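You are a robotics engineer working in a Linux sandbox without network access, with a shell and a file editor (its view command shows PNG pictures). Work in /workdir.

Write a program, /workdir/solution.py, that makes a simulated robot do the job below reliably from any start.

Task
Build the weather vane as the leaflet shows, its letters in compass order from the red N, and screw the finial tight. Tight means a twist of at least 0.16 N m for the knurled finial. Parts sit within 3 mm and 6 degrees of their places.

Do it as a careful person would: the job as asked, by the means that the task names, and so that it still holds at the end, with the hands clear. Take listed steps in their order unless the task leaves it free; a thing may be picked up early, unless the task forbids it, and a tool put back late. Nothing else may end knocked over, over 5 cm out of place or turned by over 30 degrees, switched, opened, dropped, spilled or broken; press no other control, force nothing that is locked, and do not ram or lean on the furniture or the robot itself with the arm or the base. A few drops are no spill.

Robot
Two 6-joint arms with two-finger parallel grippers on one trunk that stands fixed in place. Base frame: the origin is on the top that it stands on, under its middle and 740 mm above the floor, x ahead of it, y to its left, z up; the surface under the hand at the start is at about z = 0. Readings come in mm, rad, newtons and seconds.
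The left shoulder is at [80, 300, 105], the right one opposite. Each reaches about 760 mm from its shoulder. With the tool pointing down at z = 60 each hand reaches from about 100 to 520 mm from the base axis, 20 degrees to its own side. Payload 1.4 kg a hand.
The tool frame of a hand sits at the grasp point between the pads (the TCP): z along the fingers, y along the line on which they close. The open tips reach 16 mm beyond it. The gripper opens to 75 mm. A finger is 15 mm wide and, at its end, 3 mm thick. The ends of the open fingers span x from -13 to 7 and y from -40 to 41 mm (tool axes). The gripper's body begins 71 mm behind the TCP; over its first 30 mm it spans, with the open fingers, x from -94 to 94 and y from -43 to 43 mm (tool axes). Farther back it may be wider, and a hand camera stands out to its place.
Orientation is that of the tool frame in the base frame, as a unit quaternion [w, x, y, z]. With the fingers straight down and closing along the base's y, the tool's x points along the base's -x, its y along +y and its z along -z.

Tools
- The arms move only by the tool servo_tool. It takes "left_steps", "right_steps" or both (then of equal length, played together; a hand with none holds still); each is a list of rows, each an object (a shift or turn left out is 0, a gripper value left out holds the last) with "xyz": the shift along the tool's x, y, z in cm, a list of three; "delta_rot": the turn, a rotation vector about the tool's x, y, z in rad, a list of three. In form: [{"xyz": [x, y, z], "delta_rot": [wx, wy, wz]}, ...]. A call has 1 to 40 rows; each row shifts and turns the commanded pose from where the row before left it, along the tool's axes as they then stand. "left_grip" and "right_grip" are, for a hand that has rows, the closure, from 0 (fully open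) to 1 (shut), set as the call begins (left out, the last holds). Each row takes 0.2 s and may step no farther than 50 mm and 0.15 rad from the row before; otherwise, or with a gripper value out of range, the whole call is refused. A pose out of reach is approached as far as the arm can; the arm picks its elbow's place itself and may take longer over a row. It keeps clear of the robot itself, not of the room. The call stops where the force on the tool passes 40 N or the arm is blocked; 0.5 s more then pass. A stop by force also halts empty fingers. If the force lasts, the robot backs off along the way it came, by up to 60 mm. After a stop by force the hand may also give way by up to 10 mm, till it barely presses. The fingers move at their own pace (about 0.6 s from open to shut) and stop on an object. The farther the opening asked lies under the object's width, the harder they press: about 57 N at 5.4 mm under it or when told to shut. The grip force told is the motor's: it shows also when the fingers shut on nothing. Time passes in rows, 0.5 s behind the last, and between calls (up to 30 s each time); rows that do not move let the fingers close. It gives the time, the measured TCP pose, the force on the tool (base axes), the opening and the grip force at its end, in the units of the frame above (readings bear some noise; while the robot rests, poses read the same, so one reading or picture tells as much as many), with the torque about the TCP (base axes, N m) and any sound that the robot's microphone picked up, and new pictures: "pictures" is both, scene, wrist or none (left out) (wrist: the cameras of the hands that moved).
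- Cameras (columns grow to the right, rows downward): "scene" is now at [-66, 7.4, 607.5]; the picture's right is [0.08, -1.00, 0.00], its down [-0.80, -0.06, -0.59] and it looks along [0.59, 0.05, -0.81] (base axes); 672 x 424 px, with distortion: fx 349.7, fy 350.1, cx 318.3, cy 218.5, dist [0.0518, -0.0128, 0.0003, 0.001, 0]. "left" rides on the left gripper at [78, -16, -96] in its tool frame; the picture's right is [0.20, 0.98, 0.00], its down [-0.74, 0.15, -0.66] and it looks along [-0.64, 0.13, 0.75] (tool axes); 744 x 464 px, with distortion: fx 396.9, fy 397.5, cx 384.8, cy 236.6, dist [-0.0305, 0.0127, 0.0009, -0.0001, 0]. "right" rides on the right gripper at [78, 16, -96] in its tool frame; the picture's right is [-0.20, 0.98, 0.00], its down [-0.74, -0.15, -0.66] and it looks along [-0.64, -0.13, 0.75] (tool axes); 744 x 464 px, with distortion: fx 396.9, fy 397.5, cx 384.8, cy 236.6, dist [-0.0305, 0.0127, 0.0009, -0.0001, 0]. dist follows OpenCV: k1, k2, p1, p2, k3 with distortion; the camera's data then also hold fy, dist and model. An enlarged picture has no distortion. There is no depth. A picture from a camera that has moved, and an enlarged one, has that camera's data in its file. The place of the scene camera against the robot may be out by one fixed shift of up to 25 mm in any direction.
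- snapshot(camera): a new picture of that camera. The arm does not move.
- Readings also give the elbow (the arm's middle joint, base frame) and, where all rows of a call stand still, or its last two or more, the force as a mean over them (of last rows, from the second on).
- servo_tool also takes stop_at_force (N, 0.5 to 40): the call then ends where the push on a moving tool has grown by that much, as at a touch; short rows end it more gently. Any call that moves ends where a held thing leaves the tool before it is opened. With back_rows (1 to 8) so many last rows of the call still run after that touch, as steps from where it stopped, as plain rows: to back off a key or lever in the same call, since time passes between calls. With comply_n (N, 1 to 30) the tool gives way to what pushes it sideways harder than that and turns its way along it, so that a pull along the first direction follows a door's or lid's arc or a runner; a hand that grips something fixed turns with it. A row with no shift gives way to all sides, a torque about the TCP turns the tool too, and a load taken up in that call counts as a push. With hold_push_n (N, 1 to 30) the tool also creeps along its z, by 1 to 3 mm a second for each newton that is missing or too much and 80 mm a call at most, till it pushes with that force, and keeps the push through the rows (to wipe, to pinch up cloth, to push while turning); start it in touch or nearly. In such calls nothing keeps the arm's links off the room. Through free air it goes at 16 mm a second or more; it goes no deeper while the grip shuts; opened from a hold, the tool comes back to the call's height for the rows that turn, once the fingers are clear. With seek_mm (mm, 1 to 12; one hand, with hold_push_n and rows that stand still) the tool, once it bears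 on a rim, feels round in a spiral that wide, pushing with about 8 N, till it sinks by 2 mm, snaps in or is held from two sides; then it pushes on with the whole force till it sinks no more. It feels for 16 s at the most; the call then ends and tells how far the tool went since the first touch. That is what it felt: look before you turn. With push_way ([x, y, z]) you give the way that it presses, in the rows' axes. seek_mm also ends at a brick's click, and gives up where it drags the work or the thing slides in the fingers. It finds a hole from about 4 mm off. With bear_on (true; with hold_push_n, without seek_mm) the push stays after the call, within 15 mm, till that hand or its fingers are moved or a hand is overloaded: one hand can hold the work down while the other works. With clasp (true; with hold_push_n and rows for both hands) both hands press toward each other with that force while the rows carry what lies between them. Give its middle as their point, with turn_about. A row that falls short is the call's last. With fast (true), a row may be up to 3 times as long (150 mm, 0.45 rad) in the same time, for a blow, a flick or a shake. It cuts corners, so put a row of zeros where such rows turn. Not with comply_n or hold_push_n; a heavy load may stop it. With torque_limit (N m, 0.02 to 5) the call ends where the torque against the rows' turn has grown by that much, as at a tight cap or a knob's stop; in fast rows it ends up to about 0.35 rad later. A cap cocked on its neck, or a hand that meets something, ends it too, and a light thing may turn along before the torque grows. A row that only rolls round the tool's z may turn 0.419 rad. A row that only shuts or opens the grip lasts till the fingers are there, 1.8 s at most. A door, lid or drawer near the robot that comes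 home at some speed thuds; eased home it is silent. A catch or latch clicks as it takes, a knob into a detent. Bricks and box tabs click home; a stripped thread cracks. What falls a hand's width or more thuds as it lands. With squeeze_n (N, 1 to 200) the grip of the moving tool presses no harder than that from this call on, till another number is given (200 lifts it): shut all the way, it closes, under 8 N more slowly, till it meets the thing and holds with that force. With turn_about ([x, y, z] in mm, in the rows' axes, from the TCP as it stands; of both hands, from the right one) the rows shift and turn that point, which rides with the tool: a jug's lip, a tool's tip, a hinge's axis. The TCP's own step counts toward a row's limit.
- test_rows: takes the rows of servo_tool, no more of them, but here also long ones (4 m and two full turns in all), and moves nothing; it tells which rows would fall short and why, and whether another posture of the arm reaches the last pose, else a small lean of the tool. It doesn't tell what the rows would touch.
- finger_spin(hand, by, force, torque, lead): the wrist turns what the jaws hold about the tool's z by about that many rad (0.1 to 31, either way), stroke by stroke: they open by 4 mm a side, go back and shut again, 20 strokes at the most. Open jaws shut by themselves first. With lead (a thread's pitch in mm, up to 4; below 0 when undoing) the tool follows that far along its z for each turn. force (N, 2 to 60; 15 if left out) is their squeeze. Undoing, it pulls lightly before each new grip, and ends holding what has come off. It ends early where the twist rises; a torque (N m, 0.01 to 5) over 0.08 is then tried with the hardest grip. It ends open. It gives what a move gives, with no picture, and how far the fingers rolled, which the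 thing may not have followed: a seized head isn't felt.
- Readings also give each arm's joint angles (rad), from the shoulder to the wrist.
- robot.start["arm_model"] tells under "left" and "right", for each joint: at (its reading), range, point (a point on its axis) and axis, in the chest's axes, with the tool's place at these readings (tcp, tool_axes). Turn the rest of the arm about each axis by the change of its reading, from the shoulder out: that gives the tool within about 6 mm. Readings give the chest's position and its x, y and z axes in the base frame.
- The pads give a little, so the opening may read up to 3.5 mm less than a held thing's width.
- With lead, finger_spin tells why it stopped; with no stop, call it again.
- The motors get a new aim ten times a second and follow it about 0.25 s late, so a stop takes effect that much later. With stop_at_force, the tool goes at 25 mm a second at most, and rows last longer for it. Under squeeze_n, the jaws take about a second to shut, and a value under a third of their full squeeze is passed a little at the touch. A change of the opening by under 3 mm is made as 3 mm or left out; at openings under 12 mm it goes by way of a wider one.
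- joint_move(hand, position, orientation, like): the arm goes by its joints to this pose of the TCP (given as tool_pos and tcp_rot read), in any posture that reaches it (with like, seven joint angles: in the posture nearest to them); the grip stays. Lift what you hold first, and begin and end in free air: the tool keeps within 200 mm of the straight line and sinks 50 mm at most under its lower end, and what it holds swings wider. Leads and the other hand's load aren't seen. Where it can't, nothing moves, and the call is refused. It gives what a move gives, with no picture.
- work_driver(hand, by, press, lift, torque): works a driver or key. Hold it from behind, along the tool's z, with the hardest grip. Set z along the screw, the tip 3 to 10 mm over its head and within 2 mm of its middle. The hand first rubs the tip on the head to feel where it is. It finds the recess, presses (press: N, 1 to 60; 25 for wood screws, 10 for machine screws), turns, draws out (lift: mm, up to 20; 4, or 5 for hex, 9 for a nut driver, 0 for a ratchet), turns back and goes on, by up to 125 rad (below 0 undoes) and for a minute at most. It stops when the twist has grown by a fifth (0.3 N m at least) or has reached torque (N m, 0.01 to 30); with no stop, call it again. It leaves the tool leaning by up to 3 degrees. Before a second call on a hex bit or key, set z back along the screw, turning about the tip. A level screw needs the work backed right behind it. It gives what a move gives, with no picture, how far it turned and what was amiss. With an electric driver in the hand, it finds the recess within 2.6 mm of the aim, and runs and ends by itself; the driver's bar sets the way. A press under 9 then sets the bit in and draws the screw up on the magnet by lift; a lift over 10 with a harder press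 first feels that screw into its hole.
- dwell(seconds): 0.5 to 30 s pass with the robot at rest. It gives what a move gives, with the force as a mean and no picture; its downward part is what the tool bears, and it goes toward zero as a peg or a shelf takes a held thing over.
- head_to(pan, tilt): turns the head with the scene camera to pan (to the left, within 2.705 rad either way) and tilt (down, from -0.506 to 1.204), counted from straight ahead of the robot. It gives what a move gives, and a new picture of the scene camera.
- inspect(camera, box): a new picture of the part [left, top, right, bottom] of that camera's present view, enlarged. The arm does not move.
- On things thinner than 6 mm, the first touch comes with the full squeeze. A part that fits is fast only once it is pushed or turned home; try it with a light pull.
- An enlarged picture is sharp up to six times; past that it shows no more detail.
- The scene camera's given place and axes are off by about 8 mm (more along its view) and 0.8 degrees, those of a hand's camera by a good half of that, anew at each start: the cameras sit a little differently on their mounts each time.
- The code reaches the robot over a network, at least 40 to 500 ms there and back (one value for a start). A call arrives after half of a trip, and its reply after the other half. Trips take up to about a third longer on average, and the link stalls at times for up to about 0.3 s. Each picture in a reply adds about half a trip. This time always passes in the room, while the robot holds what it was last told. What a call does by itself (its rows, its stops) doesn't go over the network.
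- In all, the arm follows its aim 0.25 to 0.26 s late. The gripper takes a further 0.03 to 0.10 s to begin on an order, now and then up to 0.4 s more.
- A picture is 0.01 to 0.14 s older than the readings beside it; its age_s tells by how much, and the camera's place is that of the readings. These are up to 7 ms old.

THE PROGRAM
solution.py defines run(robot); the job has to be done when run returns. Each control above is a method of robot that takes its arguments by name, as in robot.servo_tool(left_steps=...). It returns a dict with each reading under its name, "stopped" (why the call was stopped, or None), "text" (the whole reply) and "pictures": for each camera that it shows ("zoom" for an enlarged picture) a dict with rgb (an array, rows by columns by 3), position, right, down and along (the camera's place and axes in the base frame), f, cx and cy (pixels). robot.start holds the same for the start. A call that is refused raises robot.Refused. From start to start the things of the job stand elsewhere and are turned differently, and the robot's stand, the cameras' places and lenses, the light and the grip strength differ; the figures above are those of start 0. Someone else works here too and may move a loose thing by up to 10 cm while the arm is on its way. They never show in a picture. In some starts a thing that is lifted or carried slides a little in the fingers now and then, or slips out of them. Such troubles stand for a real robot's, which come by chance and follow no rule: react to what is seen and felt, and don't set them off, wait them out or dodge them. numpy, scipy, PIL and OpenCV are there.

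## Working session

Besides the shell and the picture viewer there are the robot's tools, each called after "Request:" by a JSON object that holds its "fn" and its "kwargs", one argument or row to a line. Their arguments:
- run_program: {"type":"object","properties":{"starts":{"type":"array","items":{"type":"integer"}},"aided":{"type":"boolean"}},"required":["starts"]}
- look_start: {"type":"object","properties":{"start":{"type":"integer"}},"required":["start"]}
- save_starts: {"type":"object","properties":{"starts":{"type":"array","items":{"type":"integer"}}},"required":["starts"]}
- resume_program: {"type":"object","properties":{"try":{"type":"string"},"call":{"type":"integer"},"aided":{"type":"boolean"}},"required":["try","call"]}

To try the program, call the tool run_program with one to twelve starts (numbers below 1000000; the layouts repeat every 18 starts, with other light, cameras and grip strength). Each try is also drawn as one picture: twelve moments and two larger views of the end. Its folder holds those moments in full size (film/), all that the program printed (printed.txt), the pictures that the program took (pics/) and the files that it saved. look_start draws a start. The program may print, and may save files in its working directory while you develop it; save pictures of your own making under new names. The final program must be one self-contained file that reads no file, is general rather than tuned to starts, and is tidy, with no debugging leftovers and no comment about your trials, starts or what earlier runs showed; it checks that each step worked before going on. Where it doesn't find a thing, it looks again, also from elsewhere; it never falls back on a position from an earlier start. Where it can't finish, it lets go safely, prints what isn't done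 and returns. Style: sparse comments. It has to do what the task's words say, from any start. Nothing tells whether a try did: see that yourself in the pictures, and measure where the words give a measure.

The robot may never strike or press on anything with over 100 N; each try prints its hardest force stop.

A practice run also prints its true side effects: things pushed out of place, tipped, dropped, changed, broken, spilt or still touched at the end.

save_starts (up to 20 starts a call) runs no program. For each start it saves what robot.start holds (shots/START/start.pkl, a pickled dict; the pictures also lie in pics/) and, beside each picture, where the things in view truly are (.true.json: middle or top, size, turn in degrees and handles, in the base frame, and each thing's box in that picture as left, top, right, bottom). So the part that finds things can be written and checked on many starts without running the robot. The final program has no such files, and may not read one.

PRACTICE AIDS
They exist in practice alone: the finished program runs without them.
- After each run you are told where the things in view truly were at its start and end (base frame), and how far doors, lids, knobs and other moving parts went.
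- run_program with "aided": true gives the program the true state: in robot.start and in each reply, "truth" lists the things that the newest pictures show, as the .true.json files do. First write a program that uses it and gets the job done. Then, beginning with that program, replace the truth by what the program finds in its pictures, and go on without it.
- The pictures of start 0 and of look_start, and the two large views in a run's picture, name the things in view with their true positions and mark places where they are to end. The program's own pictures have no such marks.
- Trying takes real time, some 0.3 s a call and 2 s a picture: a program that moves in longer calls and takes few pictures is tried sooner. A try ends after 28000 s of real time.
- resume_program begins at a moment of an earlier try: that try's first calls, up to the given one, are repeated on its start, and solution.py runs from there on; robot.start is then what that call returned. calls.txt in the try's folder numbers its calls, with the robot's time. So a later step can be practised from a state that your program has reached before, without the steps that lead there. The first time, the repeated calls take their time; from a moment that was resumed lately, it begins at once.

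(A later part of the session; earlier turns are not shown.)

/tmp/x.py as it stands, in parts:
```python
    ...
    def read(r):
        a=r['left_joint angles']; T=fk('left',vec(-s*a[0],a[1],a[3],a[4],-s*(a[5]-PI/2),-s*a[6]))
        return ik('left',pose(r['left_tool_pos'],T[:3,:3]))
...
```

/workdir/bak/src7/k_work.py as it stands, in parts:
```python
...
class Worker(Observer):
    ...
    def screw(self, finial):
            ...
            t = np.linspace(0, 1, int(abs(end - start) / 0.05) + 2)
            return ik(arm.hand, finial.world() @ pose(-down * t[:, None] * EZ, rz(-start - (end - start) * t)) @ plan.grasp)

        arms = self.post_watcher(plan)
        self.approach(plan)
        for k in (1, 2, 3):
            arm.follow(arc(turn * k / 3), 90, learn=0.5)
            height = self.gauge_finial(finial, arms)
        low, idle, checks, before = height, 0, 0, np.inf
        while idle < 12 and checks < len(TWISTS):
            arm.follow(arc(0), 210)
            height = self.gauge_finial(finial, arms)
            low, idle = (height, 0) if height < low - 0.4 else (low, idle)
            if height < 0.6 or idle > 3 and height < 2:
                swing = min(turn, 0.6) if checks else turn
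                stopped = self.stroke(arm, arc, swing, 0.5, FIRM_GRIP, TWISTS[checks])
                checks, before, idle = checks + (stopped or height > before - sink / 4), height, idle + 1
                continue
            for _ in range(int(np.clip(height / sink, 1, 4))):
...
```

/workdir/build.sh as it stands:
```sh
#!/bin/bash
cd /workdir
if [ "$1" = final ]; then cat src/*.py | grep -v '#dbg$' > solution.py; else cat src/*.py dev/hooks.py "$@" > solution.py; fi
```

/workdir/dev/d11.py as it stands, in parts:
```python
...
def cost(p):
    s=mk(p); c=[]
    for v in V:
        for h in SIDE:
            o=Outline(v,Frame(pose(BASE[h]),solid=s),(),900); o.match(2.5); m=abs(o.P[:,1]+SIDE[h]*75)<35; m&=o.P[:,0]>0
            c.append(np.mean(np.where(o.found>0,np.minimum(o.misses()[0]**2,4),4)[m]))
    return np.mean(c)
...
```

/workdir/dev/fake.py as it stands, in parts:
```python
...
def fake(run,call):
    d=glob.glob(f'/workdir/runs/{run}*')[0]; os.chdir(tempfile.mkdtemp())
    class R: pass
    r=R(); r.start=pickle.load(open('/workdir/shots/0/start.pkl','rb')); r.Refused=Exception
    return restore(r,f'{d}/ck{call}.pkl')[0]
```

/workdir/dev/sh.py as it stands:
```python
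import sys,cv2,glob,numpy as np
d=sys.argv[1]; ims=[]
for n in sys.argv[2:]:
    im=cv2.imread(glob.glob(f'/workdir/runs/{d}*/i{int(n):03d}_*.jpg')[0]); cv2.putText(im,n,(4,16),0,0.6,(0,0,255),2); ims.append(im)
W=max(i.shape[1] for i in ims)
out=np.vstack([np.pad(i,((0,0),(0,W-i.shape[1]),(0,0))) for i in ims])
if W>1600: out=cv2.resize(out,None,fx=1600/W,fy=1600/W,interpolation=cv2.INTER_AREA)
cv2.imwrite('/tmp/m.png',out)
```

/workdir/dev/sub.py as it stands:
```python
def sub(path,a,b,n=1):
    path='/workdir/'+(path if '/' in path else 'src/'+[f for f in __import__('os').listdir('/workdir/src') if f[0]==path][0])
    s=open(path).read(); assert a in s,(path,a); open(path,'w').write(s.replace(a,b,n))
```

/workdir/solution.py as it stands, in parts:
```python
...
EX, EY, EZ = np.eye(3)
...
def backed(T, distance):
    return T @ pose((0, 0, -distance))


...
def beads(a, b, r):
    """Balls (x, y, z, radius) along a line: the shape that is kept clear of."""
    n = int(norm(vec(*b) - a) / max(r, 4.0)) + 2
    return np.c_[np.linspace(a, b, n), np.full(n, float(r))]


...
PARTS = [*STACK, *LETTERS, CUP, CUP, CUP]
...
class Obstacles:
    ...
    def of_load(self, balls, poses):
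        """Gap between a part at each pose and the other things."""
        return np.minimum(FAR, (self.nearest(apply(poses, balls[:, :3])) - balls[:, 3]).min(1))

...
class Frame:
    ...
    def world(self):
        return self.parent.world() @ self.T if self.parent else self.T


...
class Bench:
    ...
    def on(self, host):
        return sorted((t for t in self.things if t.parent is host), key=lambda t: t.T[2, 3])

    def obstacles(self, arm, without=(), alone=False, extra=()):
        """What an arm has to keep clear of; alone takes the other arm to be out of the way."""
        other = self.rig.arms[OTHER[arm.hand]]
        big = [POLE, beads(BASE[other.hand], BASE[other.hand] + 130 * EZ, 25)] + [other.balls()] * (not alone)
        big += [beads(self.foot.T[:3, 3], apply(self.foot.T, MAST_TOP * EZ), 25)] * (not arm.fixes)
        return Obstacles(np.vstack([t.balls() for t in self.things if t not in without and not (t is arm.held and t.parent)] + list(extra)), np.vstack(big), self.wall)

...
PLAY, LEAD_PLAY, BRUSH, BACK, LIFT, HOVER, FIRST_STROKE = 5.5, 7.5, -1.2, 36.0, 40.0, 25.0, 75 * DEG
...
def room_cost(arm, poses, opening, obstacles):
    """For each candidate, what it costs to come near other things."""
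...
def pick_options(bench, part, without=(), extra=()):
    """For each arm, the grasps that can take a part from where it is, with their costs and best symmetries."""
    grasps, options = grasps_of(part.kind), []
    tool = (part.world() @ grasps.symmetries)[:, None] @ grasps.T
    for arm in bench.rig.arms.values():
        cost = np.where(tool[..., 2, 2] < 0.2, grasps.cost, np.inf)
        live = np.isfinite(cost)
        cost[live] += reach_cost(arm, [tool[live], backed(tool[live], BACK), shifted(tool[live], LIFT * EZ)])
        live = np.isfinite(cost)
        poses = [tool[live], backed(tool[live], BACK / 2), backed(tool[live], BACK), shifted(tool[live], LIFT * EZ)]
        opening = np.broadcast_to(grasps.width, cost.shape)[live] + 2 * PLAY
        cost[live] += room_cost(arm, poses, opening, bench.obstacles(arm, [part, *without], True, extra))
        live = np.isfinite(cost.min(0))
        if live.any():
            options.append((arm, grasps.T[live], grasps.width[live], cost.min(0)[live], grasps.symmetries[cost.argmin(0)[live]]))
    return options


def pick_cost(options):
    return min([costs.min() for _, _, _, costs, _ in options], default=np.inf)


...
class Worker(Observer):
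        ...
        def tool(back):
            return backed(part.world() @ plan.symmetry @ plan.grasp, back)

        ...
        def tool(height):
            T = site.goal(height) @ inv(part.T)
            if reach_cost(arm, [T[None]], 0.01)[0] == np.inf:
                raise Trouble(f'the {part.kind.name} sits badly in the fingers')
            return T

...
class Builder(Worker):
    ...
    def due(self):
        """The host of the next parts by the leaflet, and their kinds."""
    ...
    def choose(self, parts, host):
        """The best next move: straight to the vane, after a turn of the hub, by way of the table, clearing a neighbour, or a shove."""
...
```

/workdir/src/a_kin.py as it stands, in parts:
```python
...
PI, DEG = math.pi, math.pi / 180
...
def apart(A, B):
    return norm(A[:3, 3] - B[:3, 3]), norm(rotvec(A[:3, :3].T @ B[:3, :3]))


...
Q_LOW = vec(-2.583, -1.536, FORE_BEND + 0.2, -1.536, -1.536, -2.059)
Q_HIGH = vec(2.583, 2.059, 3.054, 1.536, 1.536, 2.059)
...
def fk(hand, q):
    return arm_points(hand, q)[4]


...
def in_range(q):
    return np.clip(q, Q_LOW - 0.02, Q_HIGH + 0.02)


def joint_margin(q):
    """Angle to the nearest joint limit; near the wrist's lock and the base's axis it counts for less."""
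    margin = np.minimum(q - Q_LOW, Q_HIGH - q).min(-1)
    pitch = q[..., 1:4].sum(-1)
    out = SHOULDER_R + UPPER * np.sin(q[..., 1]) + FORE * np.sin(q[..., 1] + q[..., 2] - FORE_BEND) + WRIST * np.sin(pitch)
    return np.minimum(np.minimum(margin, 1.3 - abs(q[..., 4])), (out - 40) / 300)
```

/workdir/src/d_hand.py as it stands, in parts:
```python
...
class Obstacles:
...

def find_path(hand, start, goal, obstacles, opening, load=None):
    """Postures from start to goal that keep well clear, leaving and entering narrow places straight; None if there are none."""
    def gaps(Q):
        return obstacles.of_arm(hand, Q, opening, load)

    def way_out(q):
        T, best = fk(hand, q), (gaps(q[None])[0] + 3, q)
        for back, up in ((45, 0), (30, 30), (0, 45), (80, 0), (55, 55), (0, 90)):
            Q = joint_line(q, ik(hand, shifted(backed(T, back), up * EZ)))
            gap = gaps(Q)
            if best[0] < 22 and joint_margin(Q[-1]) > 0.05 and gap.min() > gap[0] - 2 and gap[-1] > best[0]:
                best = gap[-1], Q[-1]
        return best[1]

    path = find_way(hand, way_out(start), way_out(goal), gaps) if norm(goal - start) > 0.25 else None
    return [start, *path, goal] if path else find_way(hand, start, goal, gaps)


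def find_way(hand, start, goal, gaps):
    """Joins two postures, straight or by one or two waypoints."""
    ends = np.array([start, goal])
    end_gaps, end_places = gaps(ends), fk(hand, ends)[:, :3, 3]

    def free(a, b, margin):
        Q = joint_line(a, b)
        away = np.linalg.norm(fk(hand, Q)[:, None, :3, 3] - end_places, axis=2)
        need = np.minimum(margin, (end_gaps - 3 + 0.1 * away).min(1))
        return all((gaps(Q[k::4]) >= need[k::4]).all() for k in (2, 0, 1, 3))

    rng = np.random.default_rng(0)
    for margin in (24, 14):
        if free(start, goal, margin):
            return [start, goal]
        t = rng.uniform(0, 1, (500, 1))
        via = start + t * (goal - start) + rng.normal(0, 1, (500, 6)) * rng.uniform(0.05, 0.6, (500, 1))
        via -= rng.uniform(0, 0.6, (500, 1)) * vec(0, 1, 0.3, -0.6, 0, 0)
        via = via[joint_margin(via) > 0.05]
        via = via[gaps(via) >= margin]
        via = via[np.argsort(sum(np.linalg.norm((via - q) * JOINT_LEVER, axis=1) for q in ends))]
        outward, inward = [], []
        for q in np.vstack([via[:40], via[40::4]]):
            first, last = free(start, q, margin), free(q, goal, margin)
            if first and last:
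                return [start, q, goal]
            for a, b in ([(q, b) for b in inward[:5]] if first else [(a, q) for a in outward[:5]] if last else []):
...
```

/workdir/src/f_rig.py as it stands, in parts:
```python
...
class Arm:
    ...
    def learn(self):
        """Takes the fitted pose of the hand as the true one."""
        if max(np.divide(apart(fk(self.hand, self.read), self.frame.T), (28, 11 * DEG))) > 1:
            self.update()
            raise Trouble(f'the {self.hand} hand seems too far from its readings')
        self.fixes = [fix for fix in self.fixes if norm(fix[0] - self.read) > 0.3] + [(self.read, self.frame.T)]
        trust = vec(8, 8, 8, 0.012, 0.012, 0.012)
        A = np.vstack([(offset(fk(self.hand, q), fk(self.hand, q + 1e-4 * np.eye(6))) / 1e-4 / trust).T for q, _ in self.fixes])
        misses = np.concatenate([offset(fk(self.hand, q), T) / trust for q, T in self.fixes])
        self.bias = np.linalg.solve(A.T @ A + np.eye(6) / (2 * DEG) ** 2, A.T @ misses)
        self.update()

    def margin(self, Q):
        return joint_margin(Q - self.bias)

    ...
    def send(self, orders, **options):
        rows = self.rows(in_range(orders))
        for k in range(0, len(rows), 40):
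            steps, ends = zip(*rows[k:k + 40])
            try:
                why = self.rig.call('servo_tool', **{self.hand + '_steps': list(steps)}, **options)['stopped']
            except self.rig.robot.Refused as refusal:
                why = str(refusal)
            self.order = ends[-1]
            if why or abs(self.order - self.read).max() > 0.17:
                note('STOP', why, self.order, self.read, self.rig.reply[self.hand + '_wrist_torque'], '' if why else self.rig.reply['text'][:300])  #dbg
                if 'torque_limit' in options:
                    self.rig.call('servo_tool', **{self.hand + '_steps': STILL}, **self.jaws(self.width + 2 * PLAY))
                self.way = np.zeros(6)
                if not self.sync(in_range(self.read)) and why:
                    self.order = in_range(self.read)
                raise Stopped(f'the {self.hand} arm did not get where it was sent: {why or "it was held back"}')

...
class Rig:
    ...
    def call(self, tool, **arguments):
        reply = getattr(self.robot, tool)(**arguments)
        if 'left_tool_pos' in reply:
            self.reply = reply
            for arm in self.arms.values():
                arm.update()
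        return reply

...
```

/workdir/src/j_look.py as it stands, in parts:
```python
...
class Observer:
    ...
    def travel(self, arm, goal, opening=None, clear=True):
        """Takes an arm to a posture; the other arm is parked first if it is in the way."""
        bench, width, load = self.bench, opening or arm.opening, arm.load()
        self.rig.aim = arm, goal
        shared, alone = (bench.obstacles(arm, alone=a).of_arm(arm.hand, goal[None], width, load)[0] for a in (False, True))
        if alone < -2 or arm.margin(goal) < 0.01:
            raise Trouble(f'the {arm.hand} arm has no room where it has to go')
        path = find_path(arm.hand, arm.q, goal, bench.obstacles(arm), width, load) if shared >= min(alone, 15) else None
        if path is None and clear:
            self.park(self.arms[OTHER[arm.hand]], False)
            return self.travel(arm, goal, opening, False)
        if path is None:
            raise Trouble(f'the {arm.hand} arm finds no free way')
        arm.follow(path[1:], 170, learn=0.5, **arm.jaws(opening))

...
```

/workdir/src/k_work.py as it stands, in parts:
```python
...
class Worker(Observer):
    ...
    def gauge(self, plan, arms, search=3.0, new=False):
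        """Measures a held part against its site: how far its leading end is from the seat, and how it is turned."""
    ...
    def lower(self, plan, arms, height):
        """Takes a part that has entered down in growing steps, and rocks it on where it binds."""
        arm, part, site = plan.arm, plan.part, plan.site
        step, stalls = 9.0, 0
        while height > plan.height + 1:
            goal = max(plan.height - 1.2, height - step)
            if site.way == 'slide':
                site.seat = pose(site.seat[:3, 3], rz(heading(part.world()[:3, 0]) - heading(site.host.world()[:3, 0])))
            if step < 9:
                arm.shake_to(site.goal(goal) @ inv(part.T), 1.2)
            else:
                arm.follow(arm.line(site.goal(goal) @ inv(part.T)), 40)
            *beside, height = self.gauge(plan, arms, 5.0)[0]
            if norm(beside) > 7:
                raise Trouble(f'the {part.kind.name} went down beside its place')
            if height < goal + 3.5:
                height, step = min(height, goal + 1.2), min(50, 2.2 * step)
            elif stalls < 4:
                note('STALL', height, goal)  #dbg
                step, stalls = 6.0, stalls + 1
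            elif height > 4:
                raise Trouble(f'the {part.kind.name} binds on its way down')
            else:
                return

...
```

```bash
cd /workdir && cat > /tmp/e.py <<'EOF'
exec(open('/workdir/dev/sub.py').read())
sub('a', "np.clip(q, Q_LOW - 0.02, Q_HIGH + 0.02)", "np.clip(q, Q_LOW + 0.003, Q_HIGH - 0.003)")
sub('d', "def find_path(hand, start, goal, obstacles, opening, load=None):", "def find_path(arm, goal, obstacles, opening, load=None):")
sub('d', '''    """Postures from start to goal that keep well clear, leaving and entering narrow places straight; None if there are none."""
''', '''    """Postures that take an arm to goal and keep well clear, leaving and entering narrow places straight; None if there are none."""
    hand, start = arm.hand, arm.q

''')
sub('d', "joint_margin(Q[-1]) > 0.05", "arm.margin(Q[-1]) > 0.06")
sub('d', "find_way(hand, way_out(start), way_out(goal), gaps)", "find_way(arm, way_out(start), way_out(goal), gaps)")
sub('d', "else find_way(hand, start, goal, gaps)", "else find_way(arm, start, goal, gaps)")
sub('d', "def find_way(hand, start, goal, gaps):", "def find_way(arm, start, goal, gaps):")
sub('d', "    ends = np.array([start, goal])\n", "    hand, ends = arm.hand, np.array([start, goal])\n")
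sub('d', "via[joint_margin(via) > 0.05]", "via[arm.margin(via) > 0.09]")
sub('j', "find_path(arm.hand, arm.q, goal,", "find_path(arm, goal,")
sub('f', """        if max(np.divide(apart(fk(self.hand, self.read), self.frame.T), (28, 11 * DEG))) > 1:
""", """        bounds = {0: (28, 11 * DEG), 1: (20, 7 * DEG)}
        if all(max(np.divide(apart(fk(self.hand, self.read + k * self.bias), self.frame.T), bound)) > 1 for k, bound in bounds.items()):
""")
sub('f', """                why = self.rig.call('servo_tool', **{self.hand + '_steps': list(steps)}, **options)['stopped']
""", """                reply = self.rig.call('servo_tool', **{self.hand + '_steps': list(steps)}, **options)
                why = reply['stopped'] or 'out of reach' in reply['text'] and 'it is out of reach'
""")
sub('f', "'' if why else self.rig.reply['text'][:300])", "[l for l in self.rig.reply['text'].split('\\n') if 'reach' in l or 'short' in l])")
sub('k', """            *beside, height = self.gauge(plan, arms, 5.0)[0]
""", """            before = height
            *beside, height = self.gauge(plan, arms, 5.0)[0]
""")
sub('k', """                step, stalls = 6.0, stalls + 1
""", """                step, stalls = 6.0, stalls + (height > before - 3)
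""")
EOF
python3 /tmp/e.py; grep -n "find_path\|find_way" src/* dev/*.py | cut -c1-140; sed -n '/c785 /,/c1037 /p' runs/034_start69/log.txt | grep -v " review \| plant \| turn " | cut -c1-230 | head -90
```

```text
src/d_hand.py:144:def find_path(arm, goal, obstacles, opening, load=None):
src/d_hand.py:160:    path = find_way(arm, way_out(start), way_out(goal), gaps) if norm(goal - start) > 0.25 else None
src/d_hand.py:161:    return [start, *path, goal] if path else find_way(arm, start, goal, gaps)
src/d_hand.py:164:def find_way(arm, start, goal, gaps):
src/j_look.py:46:        path = find_path(arm, goal, bench.obstacles(arm), width, load) if shared >= min(alone, 15) else None
1244s c785 i336 measure ((three- (0.74/262 0.95/302))) ([0 -1.46 0.19 0.23] [-0.34 -0.03 -0.14 0.21])
1244s c785 i337 TROUBLE the hand does not line up with the three-way hub
1261s c800 i338 CHECKPOINT 800
1265s c802 i338 locate right 0.69 7 7 [1.87 0.45]
1267s c802 i339 examine three-way hub (0.65 0.66 0.66 0.66 0.66 0.65 0.66 0.65 0.67 0.62 0.07 0.07 0.05) [0.5 0.43] [614.1 -286.3 -0.77] [0 -0.01 1]
1267s c802 i340 CHECKPOINT 802
1268s c802 i340 PLAN three-way hub right lay 28.3 14.6 0 0
1271s c804 i340 locate right 0.68 1 1 [3.17 1.73]
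1273s c806 i341 measure ((three- (0.71/302 0.94/321))) ([1.44 -0.22 0.5 1.18] [0.51 -0.41 -0.09 0.29])
1273s c806 i342 measure ((three- (0.71/302 0.94/321))) ([1.44 -0.22 0.49 1.19] [0.52 -0.41 -0.1 0.3])
1276s c809 i343 measure ((three- (0.72/249 0.96/287))) ([0.07 0.07 0.41 0.56] [-0.09 -0.13 -0.05 0.26])
1279s c812 i344 measure ((three- (0.73/243 0.94/287))) ([-0.1 -0.12 0 0.27] [0.22 -0.05 -0.06 0.17])
1282s c815 i345 measure ((three- (0.77/190 0.92/278))) ([0.19 -0.06 -0.09 0.16] [0.39 -0.09 0.03 0.16])
1282s c815 i346 pick miss [1.72 0.63 1.57]
1284s c817 i346 width 14.4 [-1.27 2.06 -0.79]
1289s c820 i346 measure ((three- (0.89/109 0.96/129))) ([0.1 -0.71 -0.25 0.03] [-0.53 -0.37 -0.8 0.95])
1289s c820 i347 DELIVER lay 3.4 0
1297s c822 i347 locate right 0.62 6 5 [3.46 0.63]
1300s c824 i348 measure ((three- (0.87/35 0.95/129))) ([-0.07 0.24 0.03 0.23] [-0.35 0.04 0.47 0.21])
1305s c829 i349 measure ((three- (0.92/99 0.93/311))) ([-1.74 -1.48 -0.33 0.41] [-1.64 -1.3 -0.19 0.26])
1305s c829 i350 CHECKPOINT 829
1305s c829 i350 PLAN three-way hub right slide 14.3 14.6 0 0
1305s c829 i350 post left 7 2.64
1309s c831 i350 locate left 0.65 5 4 [7.56 1.87]
1311s c833 i351 measure ((foot (0.84/209 0.97/235)) (long s (0.00/0 0.00/0)) (long s (0.86/84 0.84/19))) ([2.53 -7.51 -1.8 0.43] [0.78 -0.13 0 0])
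1314s c835 i352 locate right 0.63 8 8 [1.62 0.72]
1316s c837 i353 measure ((three- (0.90/217 0.89/379))) ([0.21 0.77 0.03 0.19] [-0 -0.16 -0.02 0.14])
1320s c840 i354 measure ((three- (0.89/85 0.92/255))) ([-0.59 0.37 -1.54 0.34] [0 -0 0.1 0.47])
1322s c843 i355 measure ((three- (0.90/101 0.92/276))) ([-0.36 -0.16 0.14 0.14] [-0.05 0.03 -0.08 0.15])
1325s c846 i356 measure ((three- (0.89/85 0.92/298))) ([0.06 0.18 -0.4 0.29] [-0.02 0.03 -0 0.01])
1325s c846 i357 pick miss [-0.38 -0.47 1.17]
1327s c848 i357 width 14.2 [-1.07 -1.22 -0.57]
1330s c851 i357 measure ((three- (0.98/65 0.92/224))) ([-0.83 0.09 -0.33 0.33] [1.7 -0.31 0.78 0.64])
1331s c851 i358 DELIVER lay 26.4 0
1338s c853 i358 locate right 0.59 12 6 [3.27 0.46]
1340s c855 i359 measure ((three- (0.00/0 0.90/224))) ([0 0 0 0] [-0.01 -0.06 0.12 0.42])
1345s c860 i360 measure ((three- (0.00/0 0.48/29))) ([-0.93 -2.21 -0.82 0.61] [0.93 2.21 0.07 1.87])
1345s c860 i361 CHECKPOINT 860
1350s c862 i361 locate right 0.56 6 4 [4.41 0.6]
1352s c862 i362 examine three-way hub (0.78 0.8 0.63 0.45 0.78 0.78 0.78) [0.81 122.5] [319.1 -91.7 0.58] [-0.01 0 1]
1352s c862 i363 CHECKPOINT 862
1352s c862 i363 PLAN three-way hub right slide 12.6 14.6 0 0
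1353s c862 i363 post left 14 1.01
1359s c864 i363 locate right 0.57 15 9 [3.45 0.65]
1363s c866 i364 locate right 0.55 13 6 [2.57 0.61]
1365s c868 i365 measure ((three- (0.00/0 0.00/0))) ([-1.46 1.13 0.62 0.37] [0 0 0 0])
1365s c868 i366 measure ((three- (0.00/0 0.00/0))) ([-1.46 1.13 0.62 0.37] [0 0 0 0])
1365s c868 i367 TROUBLE the three-way hub is not where it was
1382s c884 i368 CHECKPOINT 884
1387s c886 i368 locate right 0.66 6 5 [0.95 0.34]
1390s c886 i369 examine three-way hub (0.73 0.72 0.72 0.72 0.73 0.73 0.73 0.73 0.73 0.73 0.74 0.74 0.74) [0.95 119.7] [319.7 -92.4 0.31] [0 -0 1]
1390s c886 i370 CHECKPOINT 886
1391s c886 i370 PLAN three-way hub right slide 17.7 14.6 0 0
1391s c886 i370 post left 13 2.01
1396s c888 i370 locate left 0.55 5 4 [9.3 1.1]
1397s c890 i371 measure ((foot (0.70/97 0.92/235)) (long s (0.00/0 0.00/0)) (long s (0.00/0 0.79/23))) ([1.03 -5.69 -2.28 0.34] [0.04 0.01 0 0])
1397s c890 i372 measure ((foot (0.70/97 0.92/235)) (long s (0.00/0 0.00/0)) (long s (0.00/0 0.79/23))) ([1.03 -5.69 -2.28 0.34] [0.04 0.01 0 0])
1398s c890 i373 measure ((foot (0.70/97 0.92/235)) (long s (0.00/0 0.00/0)) (long s (0.00/0 0.79/23))) ([1.03 -5.69 -2.29 0.34] [0.04 0.01 0 0])
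1404s c892 i374 locate right 0.61 15 11 [3.29 0.67]
1408s c894 i375 locate right 0.61 13 10 [2.85 0.54]
1410s c896 i376 measure ((three- (0.00/0 0.79/35))) ([0.57 0.61 -0.35 0.34] [1.69 2.93 0.37 1.66])
1413s c899 i377 measure ((three- (0.00/0 0.00/0))) ([0 0 0 0] [0 0 0 0])
1413s c899 i378 measure ((three- (0.00/0 0.00/0))) ([0 0 0 0] [0 0 0 0])
1413s c899 i379 measure ((three- (0.00/0 0.00/0))) ([0 0 0 0] [0 0 0 0])
1413s c899 i380 TROUBLE the three-way hub is not where it was
1434s c915 i381 CHECKPOINT 915
1441s c917 i381 locate right 0.54 7 5 [4.39 0.97]
1444s c917 i382 examine three-way hub (0.74 0.72 0.72 0.72 0.75 0.75 0.75 0.72 0.72 0.72 0.74 0.73 0.74) [3.37 121.2] [319.6 -92.3 0.45] [0.01 0 1]
1444s c917 i383 CHECKPOINT 917
1445s c917 i383 PLAN three-way hub right slide 18.9 14.6 0 0
1445s c917 i383 post left 14 1.96
1451s c919 i383 locate left 0.6 5 3 [6.46 0.51]
1454s c921 i384 measure ((foot (0.80/209 0.95/236)) (long s (0.00/0 0.00/0)) (long s (0.87/84 0.81/27))) ([1.18 -5.51 -2.29 0.38] [0.79 -0.12 0 0])
1460s c923 i385 locate right 0.58 15 9 [3.23 0.76]
1466s c925 i386 locate right 0.54 13 6 [2.37 0.58]
1469s c927 i387 measure ((three- (0.00/0 0.00/0))) ([-1.35 0.75 -0.49 0.41] [0 0 0 0])
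1469s c927 i388 measure ((three- (0.00/0 0.00/0))) ([-1.35 0.75 -0.49 0.41] [0 0 0 0])
1469s c927 i389 TROUBLE the three-way hub is not where it was
1493s c943 i390 CHECKPOINT 943
1500s c945 i390 locate right 0.61 6 4 [0.91 0.41]
1502s c945 i391 examine three-way hub (0.72 0.7 0.7 0.7 0.7 0.69 0.7 0.7 0.71 0.7 0.75 0.75 0.75) [0.04 119.6] [319.6 -92.4 0.43] [-0 -0 1]
1503s c945 i392 CHECKPOINT 945
1503s c945 i392 PLAN three-way hub right lay 21.8 14.6 0 0
1508s c947 i392 locate right 0.7 8 6 [2.29 0.71]
1511s c949 i393 measure ((three- (0.88/428 0.92/423))) ([0.05 -0.06 -0.19 0.09] [0.31 -0.19 -0.51 0.28])
1514s c952 i394 measure ((three- (0.86/400 0.92/404))) ([-0.21 -0.65 0.02 0.37] [0.17 -0 -0.18 0.29])
1514s c952 i395 pick miss [0.6 -0.45 -2.08]
1517s c954 i395 width 14.4 [-0.39 1.57 0.66]
1523s c957 i395 measure ((three- (0.85/353 0.92/372))) ([0.17 -0.18 -0.84 0.37] [0.21 -0.5 -0.72 0.42])
1523s c957 i396 DELIVER lay 3.2 0
```

```bash
cd /workdir && python3 dev/sh.py 034_start69 365 387 360 && echo ok
```

```text
ok
```

View /tmp/m.png

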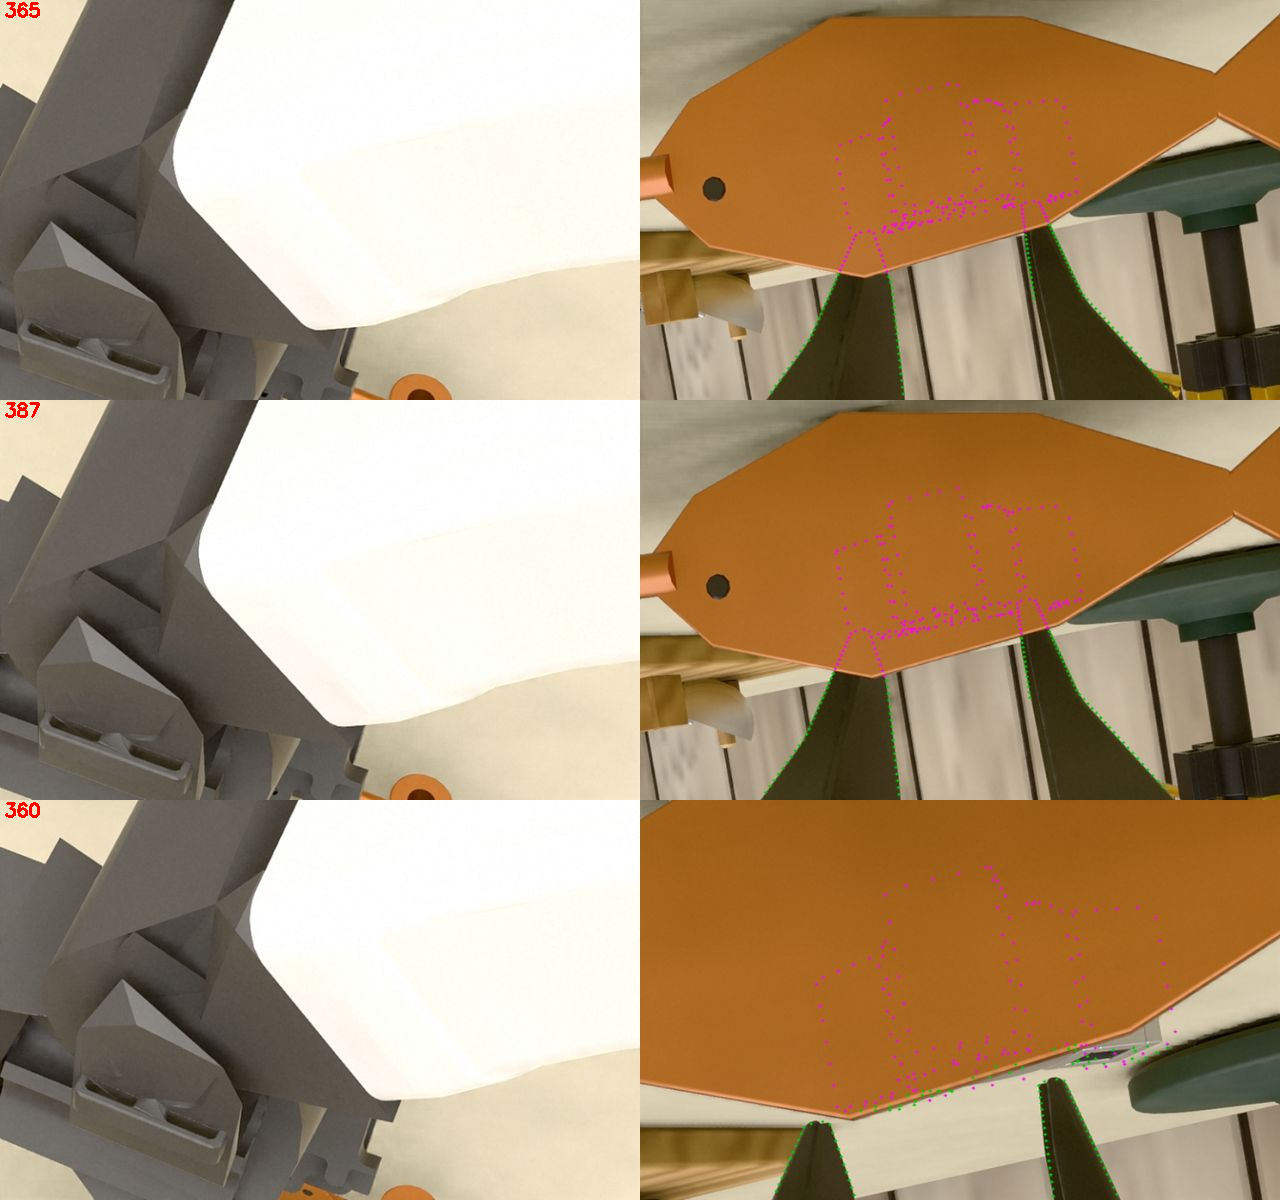

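```bash
cd /workdir && sed -n 1,143p src/d_hand.py; grep -n "^def beads" -A8 src/*.py
```

```text
# ---------------------------------------------------------------- the robot's own shape, and clearance

def make_finger(side):
    """From sections (z, x of the sloping edge, y of the inner face, y of the back), tip first."""
    def slab(*sections):
        return Piece([(x, side * y, z) for z, back, inner, outer in sections for x in (back, 6.7) for y in (inner, outer)])

    tip, knee, waist = (16, -5.4, 0, 2.9), (-9.6, -27.3, 0.6, 7.4), (-37, -51, 2.7, 18.6)
    heel = Piece([(x, side * y, z) for x, z in ((-51, -37), (-93, -51), (-93, -62), (-51, -62)) for y in (3, 19 if z > -40 else 27)])
    solid = Solid([slab(tip, knee), slab(knee, waist), slab(waist, (-52, -51, 3, 27), (-62, -51, 3, 27)), heel])
    solid.sharp[:], solid.exact = False, solid.P[:, 2] > -30
    return solid


def make_body(side):
    lens = pose((78, -16 * side, -96), np.c_[unit((0.2 * side, 0.98, 0)), unit((-0.74, 0.15 * side, -0.66)), unit((-0.64, 0.13 * side, 0.75))])
    return Solid([box((-46, 0, -75.5), vec(104, 100, 27)), lathe([(30, -166), (30, -89)], 12, pose((-44, 0, 0))),
                  box((-82, 0, -100), vec(24, 34, 26)), box(apply(lens, (0, 0, -12)), vec(25, 25, 25), lens[:3, :3]),
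                  Piece([(x, y + d, z + e) for x, y, z in ((-18, 0, -120), (80, -17 * side, -108)) for d in (-7, 7) for e in (-7, 7)])],
                 step=50)


class Field:
    """Distance from a solid, sampled on a grid."""

    def __init__(self, solid, cell, pad):
        self.low, self.cell = solid.points.min(0) - pad, cell
        self.shape = ((solid.points.max(0) + pad - self.low) / cell).astype(int)
        inside = np.zeros(self.shape, bool)
        for p in solid.pieces:
            a, b = (((x - self.low) / cell).astype(int) for x in (p.points.min(0), p.points.max(0) + 2 * cell))
            cells = np.stack(grid(*map(np.arange, a, b)), 1)
            inside[tuple(cells[p.depth(cells * cell + self.low) < 0.3 * cell].T)] = True
        self.values = ((ndimage.distance_transform_edt(~inside) - ndimage.distance_transform_edt(inside)) * cell).astype(np.float32)

    def at(self, x, y, z):
        i = [np.clip((v - low) / self.cell + 0.5, 0, n - 1).astype(int) for v, low, n in zip((x, y, z), self.low, self.shape)]
        return self.values[tuple(i)]


FINGERS = {s: make_finger(s) for s in (1, -1)}
BODIES = {hand: make_body(s) for hand, s in SIDE.items()}
FINGER_FIELD, BODY_FIELD = Field(FINGERS[1], 1.0, 45), Field(BODIES['left'], 2.0, 50)
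POLE = beads((0, 0, 0), (-50, 0, 620), 50)
FAR = 35.0
COLUMNS = np.vstack([beads(base + 20 * EZ, base + 110 * EZ, 52) for base in BASE.values()])


def hand_gaps(P, opening, side=1.0):
    """Distances of points, given in tool axes, from the fingers and from the hand's body."""
    x, y, z = P[..., 0], P[..., 1], P[..., 2]
    return FINGER_FIELD.at(x, abs(y) - opening / 2, z), BODY_FIELD.at(x, y * side, z)


def arm_balls(hand, Q):
    """Centres and radii of balls that cover the links (the first eleven) and the hand."""
    s, e, w, H, T = arm_points(hand, Q)
    t = np.linspace(0, 1, 5)[1:, None]
    wrist = apply(H, [(0, 0, 0), (-55, 0, 0), (0, 0, -40)])
    palm = apply(T, [(-44, 0, -125), (-20, 0, -65), (-70, 0, -70), (0, 0, -5), (85, -17 * SIDE[hand], -104), (35, 0, -112)])
    centres = np.concatenate([s[:, None] + (e - s)[:, None] * t, e[:, None] + (w - e)[:, None] * t, wrist, palm], 1)
    return centres, vec(52, 52, 52, 60, 58, 52, 48, 48, 40, 52, 42, 45, 66, 62, 45, 24, 30)


class Obstacles:
    """Small balls on the table, big balls for the rest of the robot, and the wall."""

    def __init__(self, small, big, wall):
        self.small, self.big, self.wall = small, big, wall
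        self.tree = cKDTree(small[:, :3])

    def nearest(self, P):
        d, i = self.tree.query(P, 3, distance_upper_bound=100)
        return (d - np.append(self.small[:, 3], 0)[i]).min(-1)

    def of_load(self, balls, poses):
        """Gap between a part at each pose and the other things."""
        return np.minimum(FAR, (self.nearest(apply(poses, balls[:, :3])) - balls[:, 3]).min(1))

    def of_arm(self, hand, Q, opening, load=None):
        """Gap around the arm at each posture; load holds the balls of a carried part, in tool axes."""
        if len(Q) > 150:
            openings = np.broadcast_to(opening, len(Q))
            return np.concatenate([self.of_arm(hand, Q[k:k + 150], openings[k:k + 150], load) for k in range(0, len(Q), 150)])
        if not len(Q):
            return np.zeros(0)
        T, opening = fk(hand, Q), np.broadcast_to(opening, len(Q))[:, None]
        centres, radii = arm_balls(hand, Q)
        links = centres[:, :11]
        gaps = [self.nearest(links) - radii[:11] - 5, links[..., 2] - radii[:11], self.wall - centres[..., 0] - radii,
                ball_gaps(centres, radii, self.big), body_gaps(hand, Q, opening),
                apply(T, BODIES[hand].points)[..., 2] - 3]
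        for s, finger in FINGERS.items():
            gaps.append(apply(T, finger.points)[..., 2] + s * opening / 2 * T[:, 2, 1:2] + 1 + np.minimum(finger.points[:, 2], 0) / 25)
        middle = apply(T, [(0, 0, -75)])[:, 0]
        near = self.small[((self.small[:, :3] > middle.min(0) - 160) & (self.small[:, :3] < middle.max(0) + 160)).all(1)]
        if len(near):
            fingers, body = hand_gaps(apply(inv(T), near[:, :3]), opening, SIDE[hand])
            gaps.append(np.minimum(fingers, body - 2.5) - near[:, 3])
        if load is not None:
            P = apply(T, load[:, :3])
            gaps += [self.nearest(P) - load[:, 3], P[..., 2] - load[:, 3], self.wall - P[..., 0],
                     ball_gaps(P, load[:, 3], np.vstack([self.big, COLUMNS]))]
        return np.minimum(FAR, np.min([g.min(1) for g in gaps], 0))


def ball_gaps(centres, radii, balls):
    return (np.linalg.norm(centres[:, :, None] - balls[:, :3], axis=3) - balls[:, 3]).min(2) - radii


def from_line(P, a, b):
    P, d = P - a[..., None, :], (b - a)[..., None, :]
    return np.linalg.norm(P - d * np.clip((P * d).sum(-1) / (d * d).sum(-1), 0, 1)[..., None], axis=-1)


def body_gaps(hand, Q, opening):
    """How much nearer the robot would let a hand come to its own upper arm and to the bases."""
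    shoulder, elbow, _, _, T = arm_points(hand, Q)
    gaps = np.full((len(Q), 1), FAR)
    near = np.min([np.linalg.norm(T[:, :2, 3] - base[:2], axis=1) for base in BASE.values()], 0) < 300
    if near.any():
        lens = BODIES[hand].pieces[3].points
        finger = vec((7, 3, 16), (-5, 3, 16), (7, 7, -10), (-27, 7, -10), (7, 18, -37), (-51, 18, -37), (-93, 27, -51))
        body = np.stack(grid((-98, -46, 6), (-50, 0, 50), (-62, -89)), 1)
        P = [apply(T[near], finger * (1, s, 1)) + s * (opening[near] / 2 * T[near, :3, 1])[:, None] for s in (1, -1)]
        P = np.concatenate(P + [apply(T[near], np.vstack([body, lens]))], 1)
        limit = np.r_[np.full(P.shape[1] - len(lens), 52), np.full(len(lens), 44)]
        lines = [from_line(P, shoulder[near], elbow[near]) - limit]
        for base in BASE.values():
            lines += [from_line(P, base, base + 100 * EZ) - limit - 16, from_line(P, base - 85 * EY, base + 85 * EY) - 52]
        gaps[near, 0] = np.min(lines, (0, 2))
    return gaps


JOINT_LEVER = vec(500, 500, 400, 260, 220, 130)


def joint_line(a, b, step=14.0):
    return np.linspace(a, b, int(norm((b - a) * JOINT_LEVER) / step) + 2)


src/c_parts.py:18:def beads(a, b, r):
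src/c_parts.py-19-    """Balls (x, y, z, radius) along a line: the shape that is kept clear of."""
src/c_parts.py-20-    n = int(norm(vec(*b) - a) / max(r, 4.0)) + 2
src/c_parts.py-21-    return np.c_[np.linspace(a, b, n), np.full(n, float(r))]
src/c_parts.py-22-
src/c_parts.py-23-
src/c_parts.py-24-def bore_marks(height):
src/c_parts.py-25-    return [(ring(BORE, height, 24), EZ), (ring(BORE, 0, 24), -EZ)]
src/c_parts.py-26-
```

```bash
cd /workdir && cat src/h_bench.py
```

```text
# ---------------------------------------------------------------- what is known about the table

PARK = {hand: vec(1.75 * s, 0.1, 1.15, 1.35, 0, 0) for hand, s in SIDE.items()}
BASES = np.vstack([POLE[:2]] + [beads(BASE[hand] + (0, s * y, 0), BASE[hand] + (0, s * y, z), r)
                                for hand, s in SIDE.items() for y, z, r in ((-70, 1, 48), (0, 160, 62), (60, 260, 70))])
STANDING_KINDS = HUB3, HUB4, LONG_SLEEVE, BRASS_SLEEVE, LETTER_RACK, CUP_RACK
FAMILIES = [HUB4, LONG_SLEEVE, LONG_SLEEVE], [FISH], [FINIAL, BRASS_SLEEVE, *LETTERS[1:]], LETTERS[:1], [HUB3, CUP, CUP, CUP]
SHIFTING, PLANTED = (2, 2, 0.01, 0.01, 0.01, 0.01), (0.4, 0.4, 0.01, 0.01, 0.01, 0.01)
SEATED, PEGGED = (0.3, 0.3, 0.4, 1, 1, 4), (0.3, 0.3, 0.4, 1, 1, 2)
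SOCKET, SAG = pose((SOCKET_R, 0, HUB_HEIGHT)), pose((0.2, 0, 0.4), ry(2.3 * DEG))


class Bench:
    def __init__(self, rig):
        self.rig, self.things, self.foot, self.wall, self.sight = rig, [], Thing(FOOT, pose()), 700.0, None
        self.ghosts = []

    def on(self, host):
        return sorted((t for t in self.things if t.parent is host), key=lambda t: t.T[2, 3])

    def obstacles(self, arm, without=(), alone=False, extra=()):
        """What an arm has to keep clear of; alone takes the other arm to be out of the way."""
        other = self.rig.arms[OTHER[arm.hand]]
        big = [POLE, beads(BASE[other.hand], BASE[other.hand] + 130 * EZ, 25)] + [other.balls()] * (not alone)
        big += [beads(self.foot.T[:3, 3], apply(self.foot.T, MAST_TOP * EZ), 25)] * (not arm.fixes)
        return Obstacles(np.vstack([t.balls() for t in self.things if t not in without and not (t is arm.held and t.parent)] + list(extra)), np.vstack(big), self.wall)

    def fitted(self):
        return [t for t in self.things if t is not self.foot and self.foot in t.chain()]

    def seat_of(self, kind):
        """Where the next part of a kind sits on the foot, apart from its turn about the mast."""
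        if kind not in STACK:
            return pose(SEATS[STACK.index(HUB3 if kind is CUP else HUB4)] * EZ) @ SOCKET
        return pose(SEATS[STACK.index(kind, min(2, len(self.on(self.foot))) * (kind is LONG_SLEEVE))] * EZ)

    def swept(self, kinds, to_come=False):
        """Balls that cover wherever parts of some kinds may swing to on the vane: the fitted ones, or also those to come."""
        kinds = set(kinds) if to_come else set(kinds) & {t.kind for t in self.fitted()}
        rings = {(round(norm(P[:2]) / 7) * 7, round(P[2] / 7) * 7) for kind in kinds for P in apply(self.seat_of(kind), kind.balls[:, :3])}
        return [np.c_[ring(r, z, r // 2 + 3) + self.foot.T[:3, 3], np.full(r // 2 + 3, 6)] for r, z in rings]

    def table_view(self):
        rig = self.rig
        u = np.clip(rig.pixels('scene', np.array([(x, y, 0) for x in (50, 730) for y in (-560, 560)])), 0, rig.size('scene'))
        low, high = u.min(0), u.max(0)
        half = rig.size('scene') / 2 * rig.lenses['scene']['f'] / 1100
        counts = np.ceil((high - low - 12) / (2 * half - 12)).astype(int)
        return stitch([rig.enlarge('scene', vec(x, y), half) for x, y in zip(*grid(*map(np.linspace, low + half, high - half, counts)))])

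    def missing(self, kinds):
        kinds = list(kinds)
        for thing in self.things:
            if thing.kind in kinds:
                kinds.remove(thing.kind)
        return kinds

    def hunt(self, sight):
        for leaning, least in ((False, 0.66), (True, 0.45)):
            for kinds in FAMILIES:
                self.things += sight.hunt(self.missing(kinds), self.things, BASES, leaning, least, self.ghosts * (sight is self.sight))

    def find_foot(self, sight):
        view, foot = sight.view, self.foot
        for seed in sight.seeds(sight.colours['green'] & (sight.table > 0) & ~sight.mask(self.leaflet_balls()), 30, 1):
            foot.T = pose(view.on_level(seed, 12) * (1, 1, 0))
            Fit([sight.silhouettes('green')], [foot], search=25, reaches=WIDE_REACHES, loose={foot: (30, 30, 20, 1.2, 1.2, 1)})
            foot.quality = Fit([view], [foot], reaches=(2.5, 1.5, 1), loose={foot: (9, 9, 9, 1.2, 1.2, 1)}).support()

    def leaflet_balls(self):
        return np.vstack([BASES] + [t.balls() for t in self.things if t.kind is LEAFLET])

    def survey(self):
        whole = self.rig.enlarge('scene', vec(0, 0), self.rig.size('scene'))
        view = self.table_view()
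        keep_survey(whole, view)  #dbg
        self.interpret(whole, view)

    def interpret(self, whole, view):
        """Finds everything on the table, and corrects the scene camera by it."""
        self.things = [self.foot]
        self.find_foot(Sight(view, 760))
        calibrate_scene(view, [self.foot], 45)
        self.wall = find_wall(whole)
        self.sight = Sight(view, self.wall)
        self.things.append(find_leaflet(whole, self.wall))
        self.things += find_racks(self.sight, self.things, BASES, LETTERS)
        self.hunt(self.sight)
        flat = [t for t in self.things if t is self.foot or t.kind in STANDING_KINDS and t.T[2, 2] > 0.999 and t.quality > 0.55]
        pixels = {t: view.project(t.middle()) for t in self.things if t not in flat}
        calibrate_scene(view, flat, 4)
        for thing, u in pixels.items():
            thing.T = shifted(thing.T, view.on_level(u, thing.middle()[2]) - thing.middle())
        for thing in flat:
            thing.T = pose(thing.T[:3, 3] * (1, 1, 0), rz(heading(thing.T[:3, 0])))
        for thing in self.things:
            thing.checked = thing in flat or thing.kind in LETTERS
        show('survey', [view], self.things)  #dbg

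    def review(self):
        """Checks what is known against new pictures, forgets what has gone, and hunts for what is missing."""
        view, foot = self.table_view(), self.foot
        self.sight = sight = Sight(view, self.wall)
        if sight.fill(foot, self.things[1:]) < 0.8 or Fit([view], [foot], reaches=(2, 1.2), others=self.things, loose={foot: SHIFTING}).support() < 0.5:
            self.find_foot(sight)
            foot.T = pose(view.on_level(view.project(foot.T[:3, 3]), 0))
            Fit([view], [foot], reaches=(3, 2, 1.2), others=self.things, loose={foot: SHIFTING})
        close = self.rig.look('scene', apply(foot.T, np.vstack([ring(110, z, 8) for z in (80, 260)])), 10)
        for part in self.on(foot):
            if part.kind in (HUB3, HUB4, FISH):
                self.find_turn(part, [close], PI)
        for thing in [t for t in self.things[2:] if t.parent is None or isinstance(t.parent, Thing) and not t.checked]:
            others = [t for t in self.things if t is not thing and norm(t.middle() - thing.middle()) < 400]
            fit = Fit([close if thing.parent else view], [thing], 4, (2.5, 1.8, 1.2), 200, others=others, loose={thing: (2, 2, 0.5, 1, 1, 2)})
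            shown = fit.seen() > 0.35 * fit.outlines[0].whole
            note('review', thing.kind.name, fit.support(), shown, sight.fill(thing, others))  #dbg
            faults = (fit.support() < 0.42) + (fit.support() < 0.25) + (sight.fill(thing, others) < 0.25)
            if shown and faults > (thing.parent is not None):
                self.things.remove(thing)
            elif thing.parent:
                thing.checked = True
            elif shown:
                thing.disturbed = False
            fit.undo()
        if sum(t.kind.colour == 'wood' for t in self.things) < 2:
            self.things = [t for t in self.things if t.kind.colour != 'wood']
            self.things += find_racks(sight, self.things, BASES, self.missing(LETTERS))
        for rack in [t for t in self.things if t.kind is LETTER_RACK]:
            self.things += letters_in(sight, rack.T, self.missing(LETTERS))
        self.hunt(sight)
        show('review', [view], self.things)  #dbg

    def plant(self):
        """Measures where the foot stands: a push on the mast may have moved it."""
        foot, found = self.foot, []
        view = self.rig.look('scene', apply(foot.T, ring(68, 8, 12)), 30)
        for search in (0, 30):
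            fit = Fit([view], [foot], search, (3, 2, 1.2, 0.8), 300, others=self.things, loose={foot: SHIFTING})
            found.append((fit.support() * (fit.seen() > 100), foot.T))
            fit.undo()
            if found[-1][0] > 0.7:
                break
        support, T = max(found, key=lambda f: f[0])
        note('plant', [f[0] for f in found], fit.seen(), (T - foot.T)[:2, 3])  #dbg
        if support > 0.55:
            foot.T = T

    def reseat(self):
        """Puts what is on the vane at its seat; a hub that is loaded on one side tips that way."""
        for part, seat in zip(self.on(self.foot), SEATS[:-1]):
            R, load = rz(heading(part.T[:3, 0])), np.zeros(3)
            for rider in self.on(part):
                at = heading(rider.T[:3, 3])
                rider.T = pose(R=rz(at - wrap(at, part.kind.period))) @ SOCKET @ SAG
                load += R @ rider.T[:3, 0]
            part.T = pose(seat * EZ, rot(1.5 * DEG * np.cross(EZ, load) / max(1.0, norm(load))) @ R)

    def mounted(self, part, riders=False):
        """A part of the vane with what bears it, and how far a fit may move each of them."""
        self.reseat()
        bodies = part.chain()
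        bodies += [t for hub in bodies[-2:-1] for t in self.on(hub) if riders and t is not part]
        return bodies, {body: (PLANTED, SEATED, PEGGED)[len(body.chain()) - 1] for body in bodies}

    def find_turn(self, part, views, span):
        """Finds how a part, with what it carries, is turned on the mast; the views may be a little off."""
        self.reseat()
        start, bodies = part.T, [part] + self.on(part)
        fixed = [t for t in [self.foot] + self.fitted() if t not in bodies]
        angles = np.arange(-span, span + 0.01, 0.04)
        scores = np.zeros(len(angles))
        for view in views:
            mm = norm(part.middle() - view.frame.world()[:3, 3]) / view.f
            scale, reach = max(1, round(0.9 / mm)), 2 if view.frame is self.rig.scene else 6
            red = np.log(view.smooth[..., 0] + 8) - np.log(view.smooth[..., 1] + 8) > 0.8
            round_parts = [Outline(view, t, fixed + bodies, 90) for t in fixed if t is self.foot or t.kind in ROUND]
            frame = sum(o.scores(scale, reach) for o in round_parts)
            for k, angle in enumerate(angles):
                part.T = start @ pose(R=rz(angle))
                outlines = [Outline(view, body, fixed + bodies, 90, body is part) for body in bodies]
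                total = frame + sum(o.scores(scale, reach) for o in outlines)
                scores[k] += total.max() - frame.max() - 0.16 * sum(o.weight.sum() for o in outlines)
                for o in [o for o in outlines if o.body.kind.colour == 'red']:
                    u = np.clip(view.project(o.body.balls()[:, :3]), 0, view.size - 1).astype(int)
                    scores[k] += 0.3 * o.weight.sum() * red[u[:, 1], u[:, 0]].mean()
            part.T = start
        best = angles[np.argmax(scores - 0.04 * np.ptp(scores) * abs(angles))]
        part.T = start @ pose(R=rz(best))
        note('turn', part.kind.name, best / DEG, max(scores), np.median(scores))  #dbg
```

```bash
cd /workdir && cat > /tmp/e.py <<'EOF'
exec(open('/workdir/dev/sub.py').read())
sub('i', """        cost[live] += room_cost(arm, poses, opening, bench.obstacles(arm, [part, *without], True, extra))
""", """        obstacles, lens = bench.obstacles(arm, [part, *without], True, extra), arm.mount.T[:3, 3]
        cost[live] += room_cost(arm, poses, opening, obstacles)
        live = np.isfinite(cost)
        cost[live] += 7 * (obstacles.of_load(beads(lens, 0.2 * lens + 20 * EZ, 6), backed(tool[live], BACK / 2)) < -6)
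""")
EOF
python3 /tmp/e.py; ./build.sh; cat dev/fake.py; cat > /tmp/t.py <<'EOF'
exec(open('/workdir/solution.py').read()); exec(open('/workdir/dev/fake.py').read())
for run,call in (('034_start69',862),('034_start69',829),('034_start43',349)):
    import glob
    if not glob.glob(f'/workdir/runs/{run}/ck{call}.pkl'): continue
    w=fake(run,call); b=w.bench
    host,kinds=w.due(); parts=[t for t in b.on(None) if t.kind in kinds]
    t=time.time(); plan=w.choose(parts,host); print(run,call,plan.part.kind.name,plan.arm.hand,plan.site.way,plan.cost,time.time()-t,(plan.part.world()@plan.symmetry@plan.grasp).round(1)[:3])
    for p in b.on(None):
        if p.kind in PARTS: print('  ',p.kind.name,round(pick_cost(pick_options(b,p)),1))
EOF
cd /tmp && python3 /tmp/t.py
```

```text
# loads a checkpoint with a motionless fake robot, to try planning offline
exec(open('/workdir/dev/vis.py').read()); exec(open('/workdir/dev/hooks.py').read())
import tempfile
def fake(run,call):
    d=glob.glob(f'/workdir/runs/{run}*')[0]; os.chdir(tempfile.mkdtemp())
    class R: pass
    r=R(); r.start=pickle.load(open('/workdir/shots/0/start.pkl','rb')); r.Refused=Exception
    return restore(r,f'{d}/ck{call}.pkl')[0]
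034_start69 862 fish pointer right lay 18.02201220986445 1.967658281326294 [[  -0.4   -0.9    0.   226. ]
 [  -0.9    0.4    0.  -118.4]
 [  -0.    -0.    -1.    29.5]]
   brass sleeve 0.3
   three-way hub 2.0
   fish pointer 1.0
   wind cup 4.4
   wind cup 4.9
   finial 3.1
   wind cup 12.2
034_start69 829 three-way hub right slide 14.298851853458174 0.04544997215270996 [[ -0.4  -0.8   0.4 200.3]
 [ -0.6   0.5   0.6  17.3]
 [ -0.7   0.   -0.7  19. ]]
   three-way hub 2.1
   brass sleeve 0.3
   fish pointer 1.0
   wind cup 4.4
   wind cup 4.9
   finial 3.1
   wind cup 12.2
```

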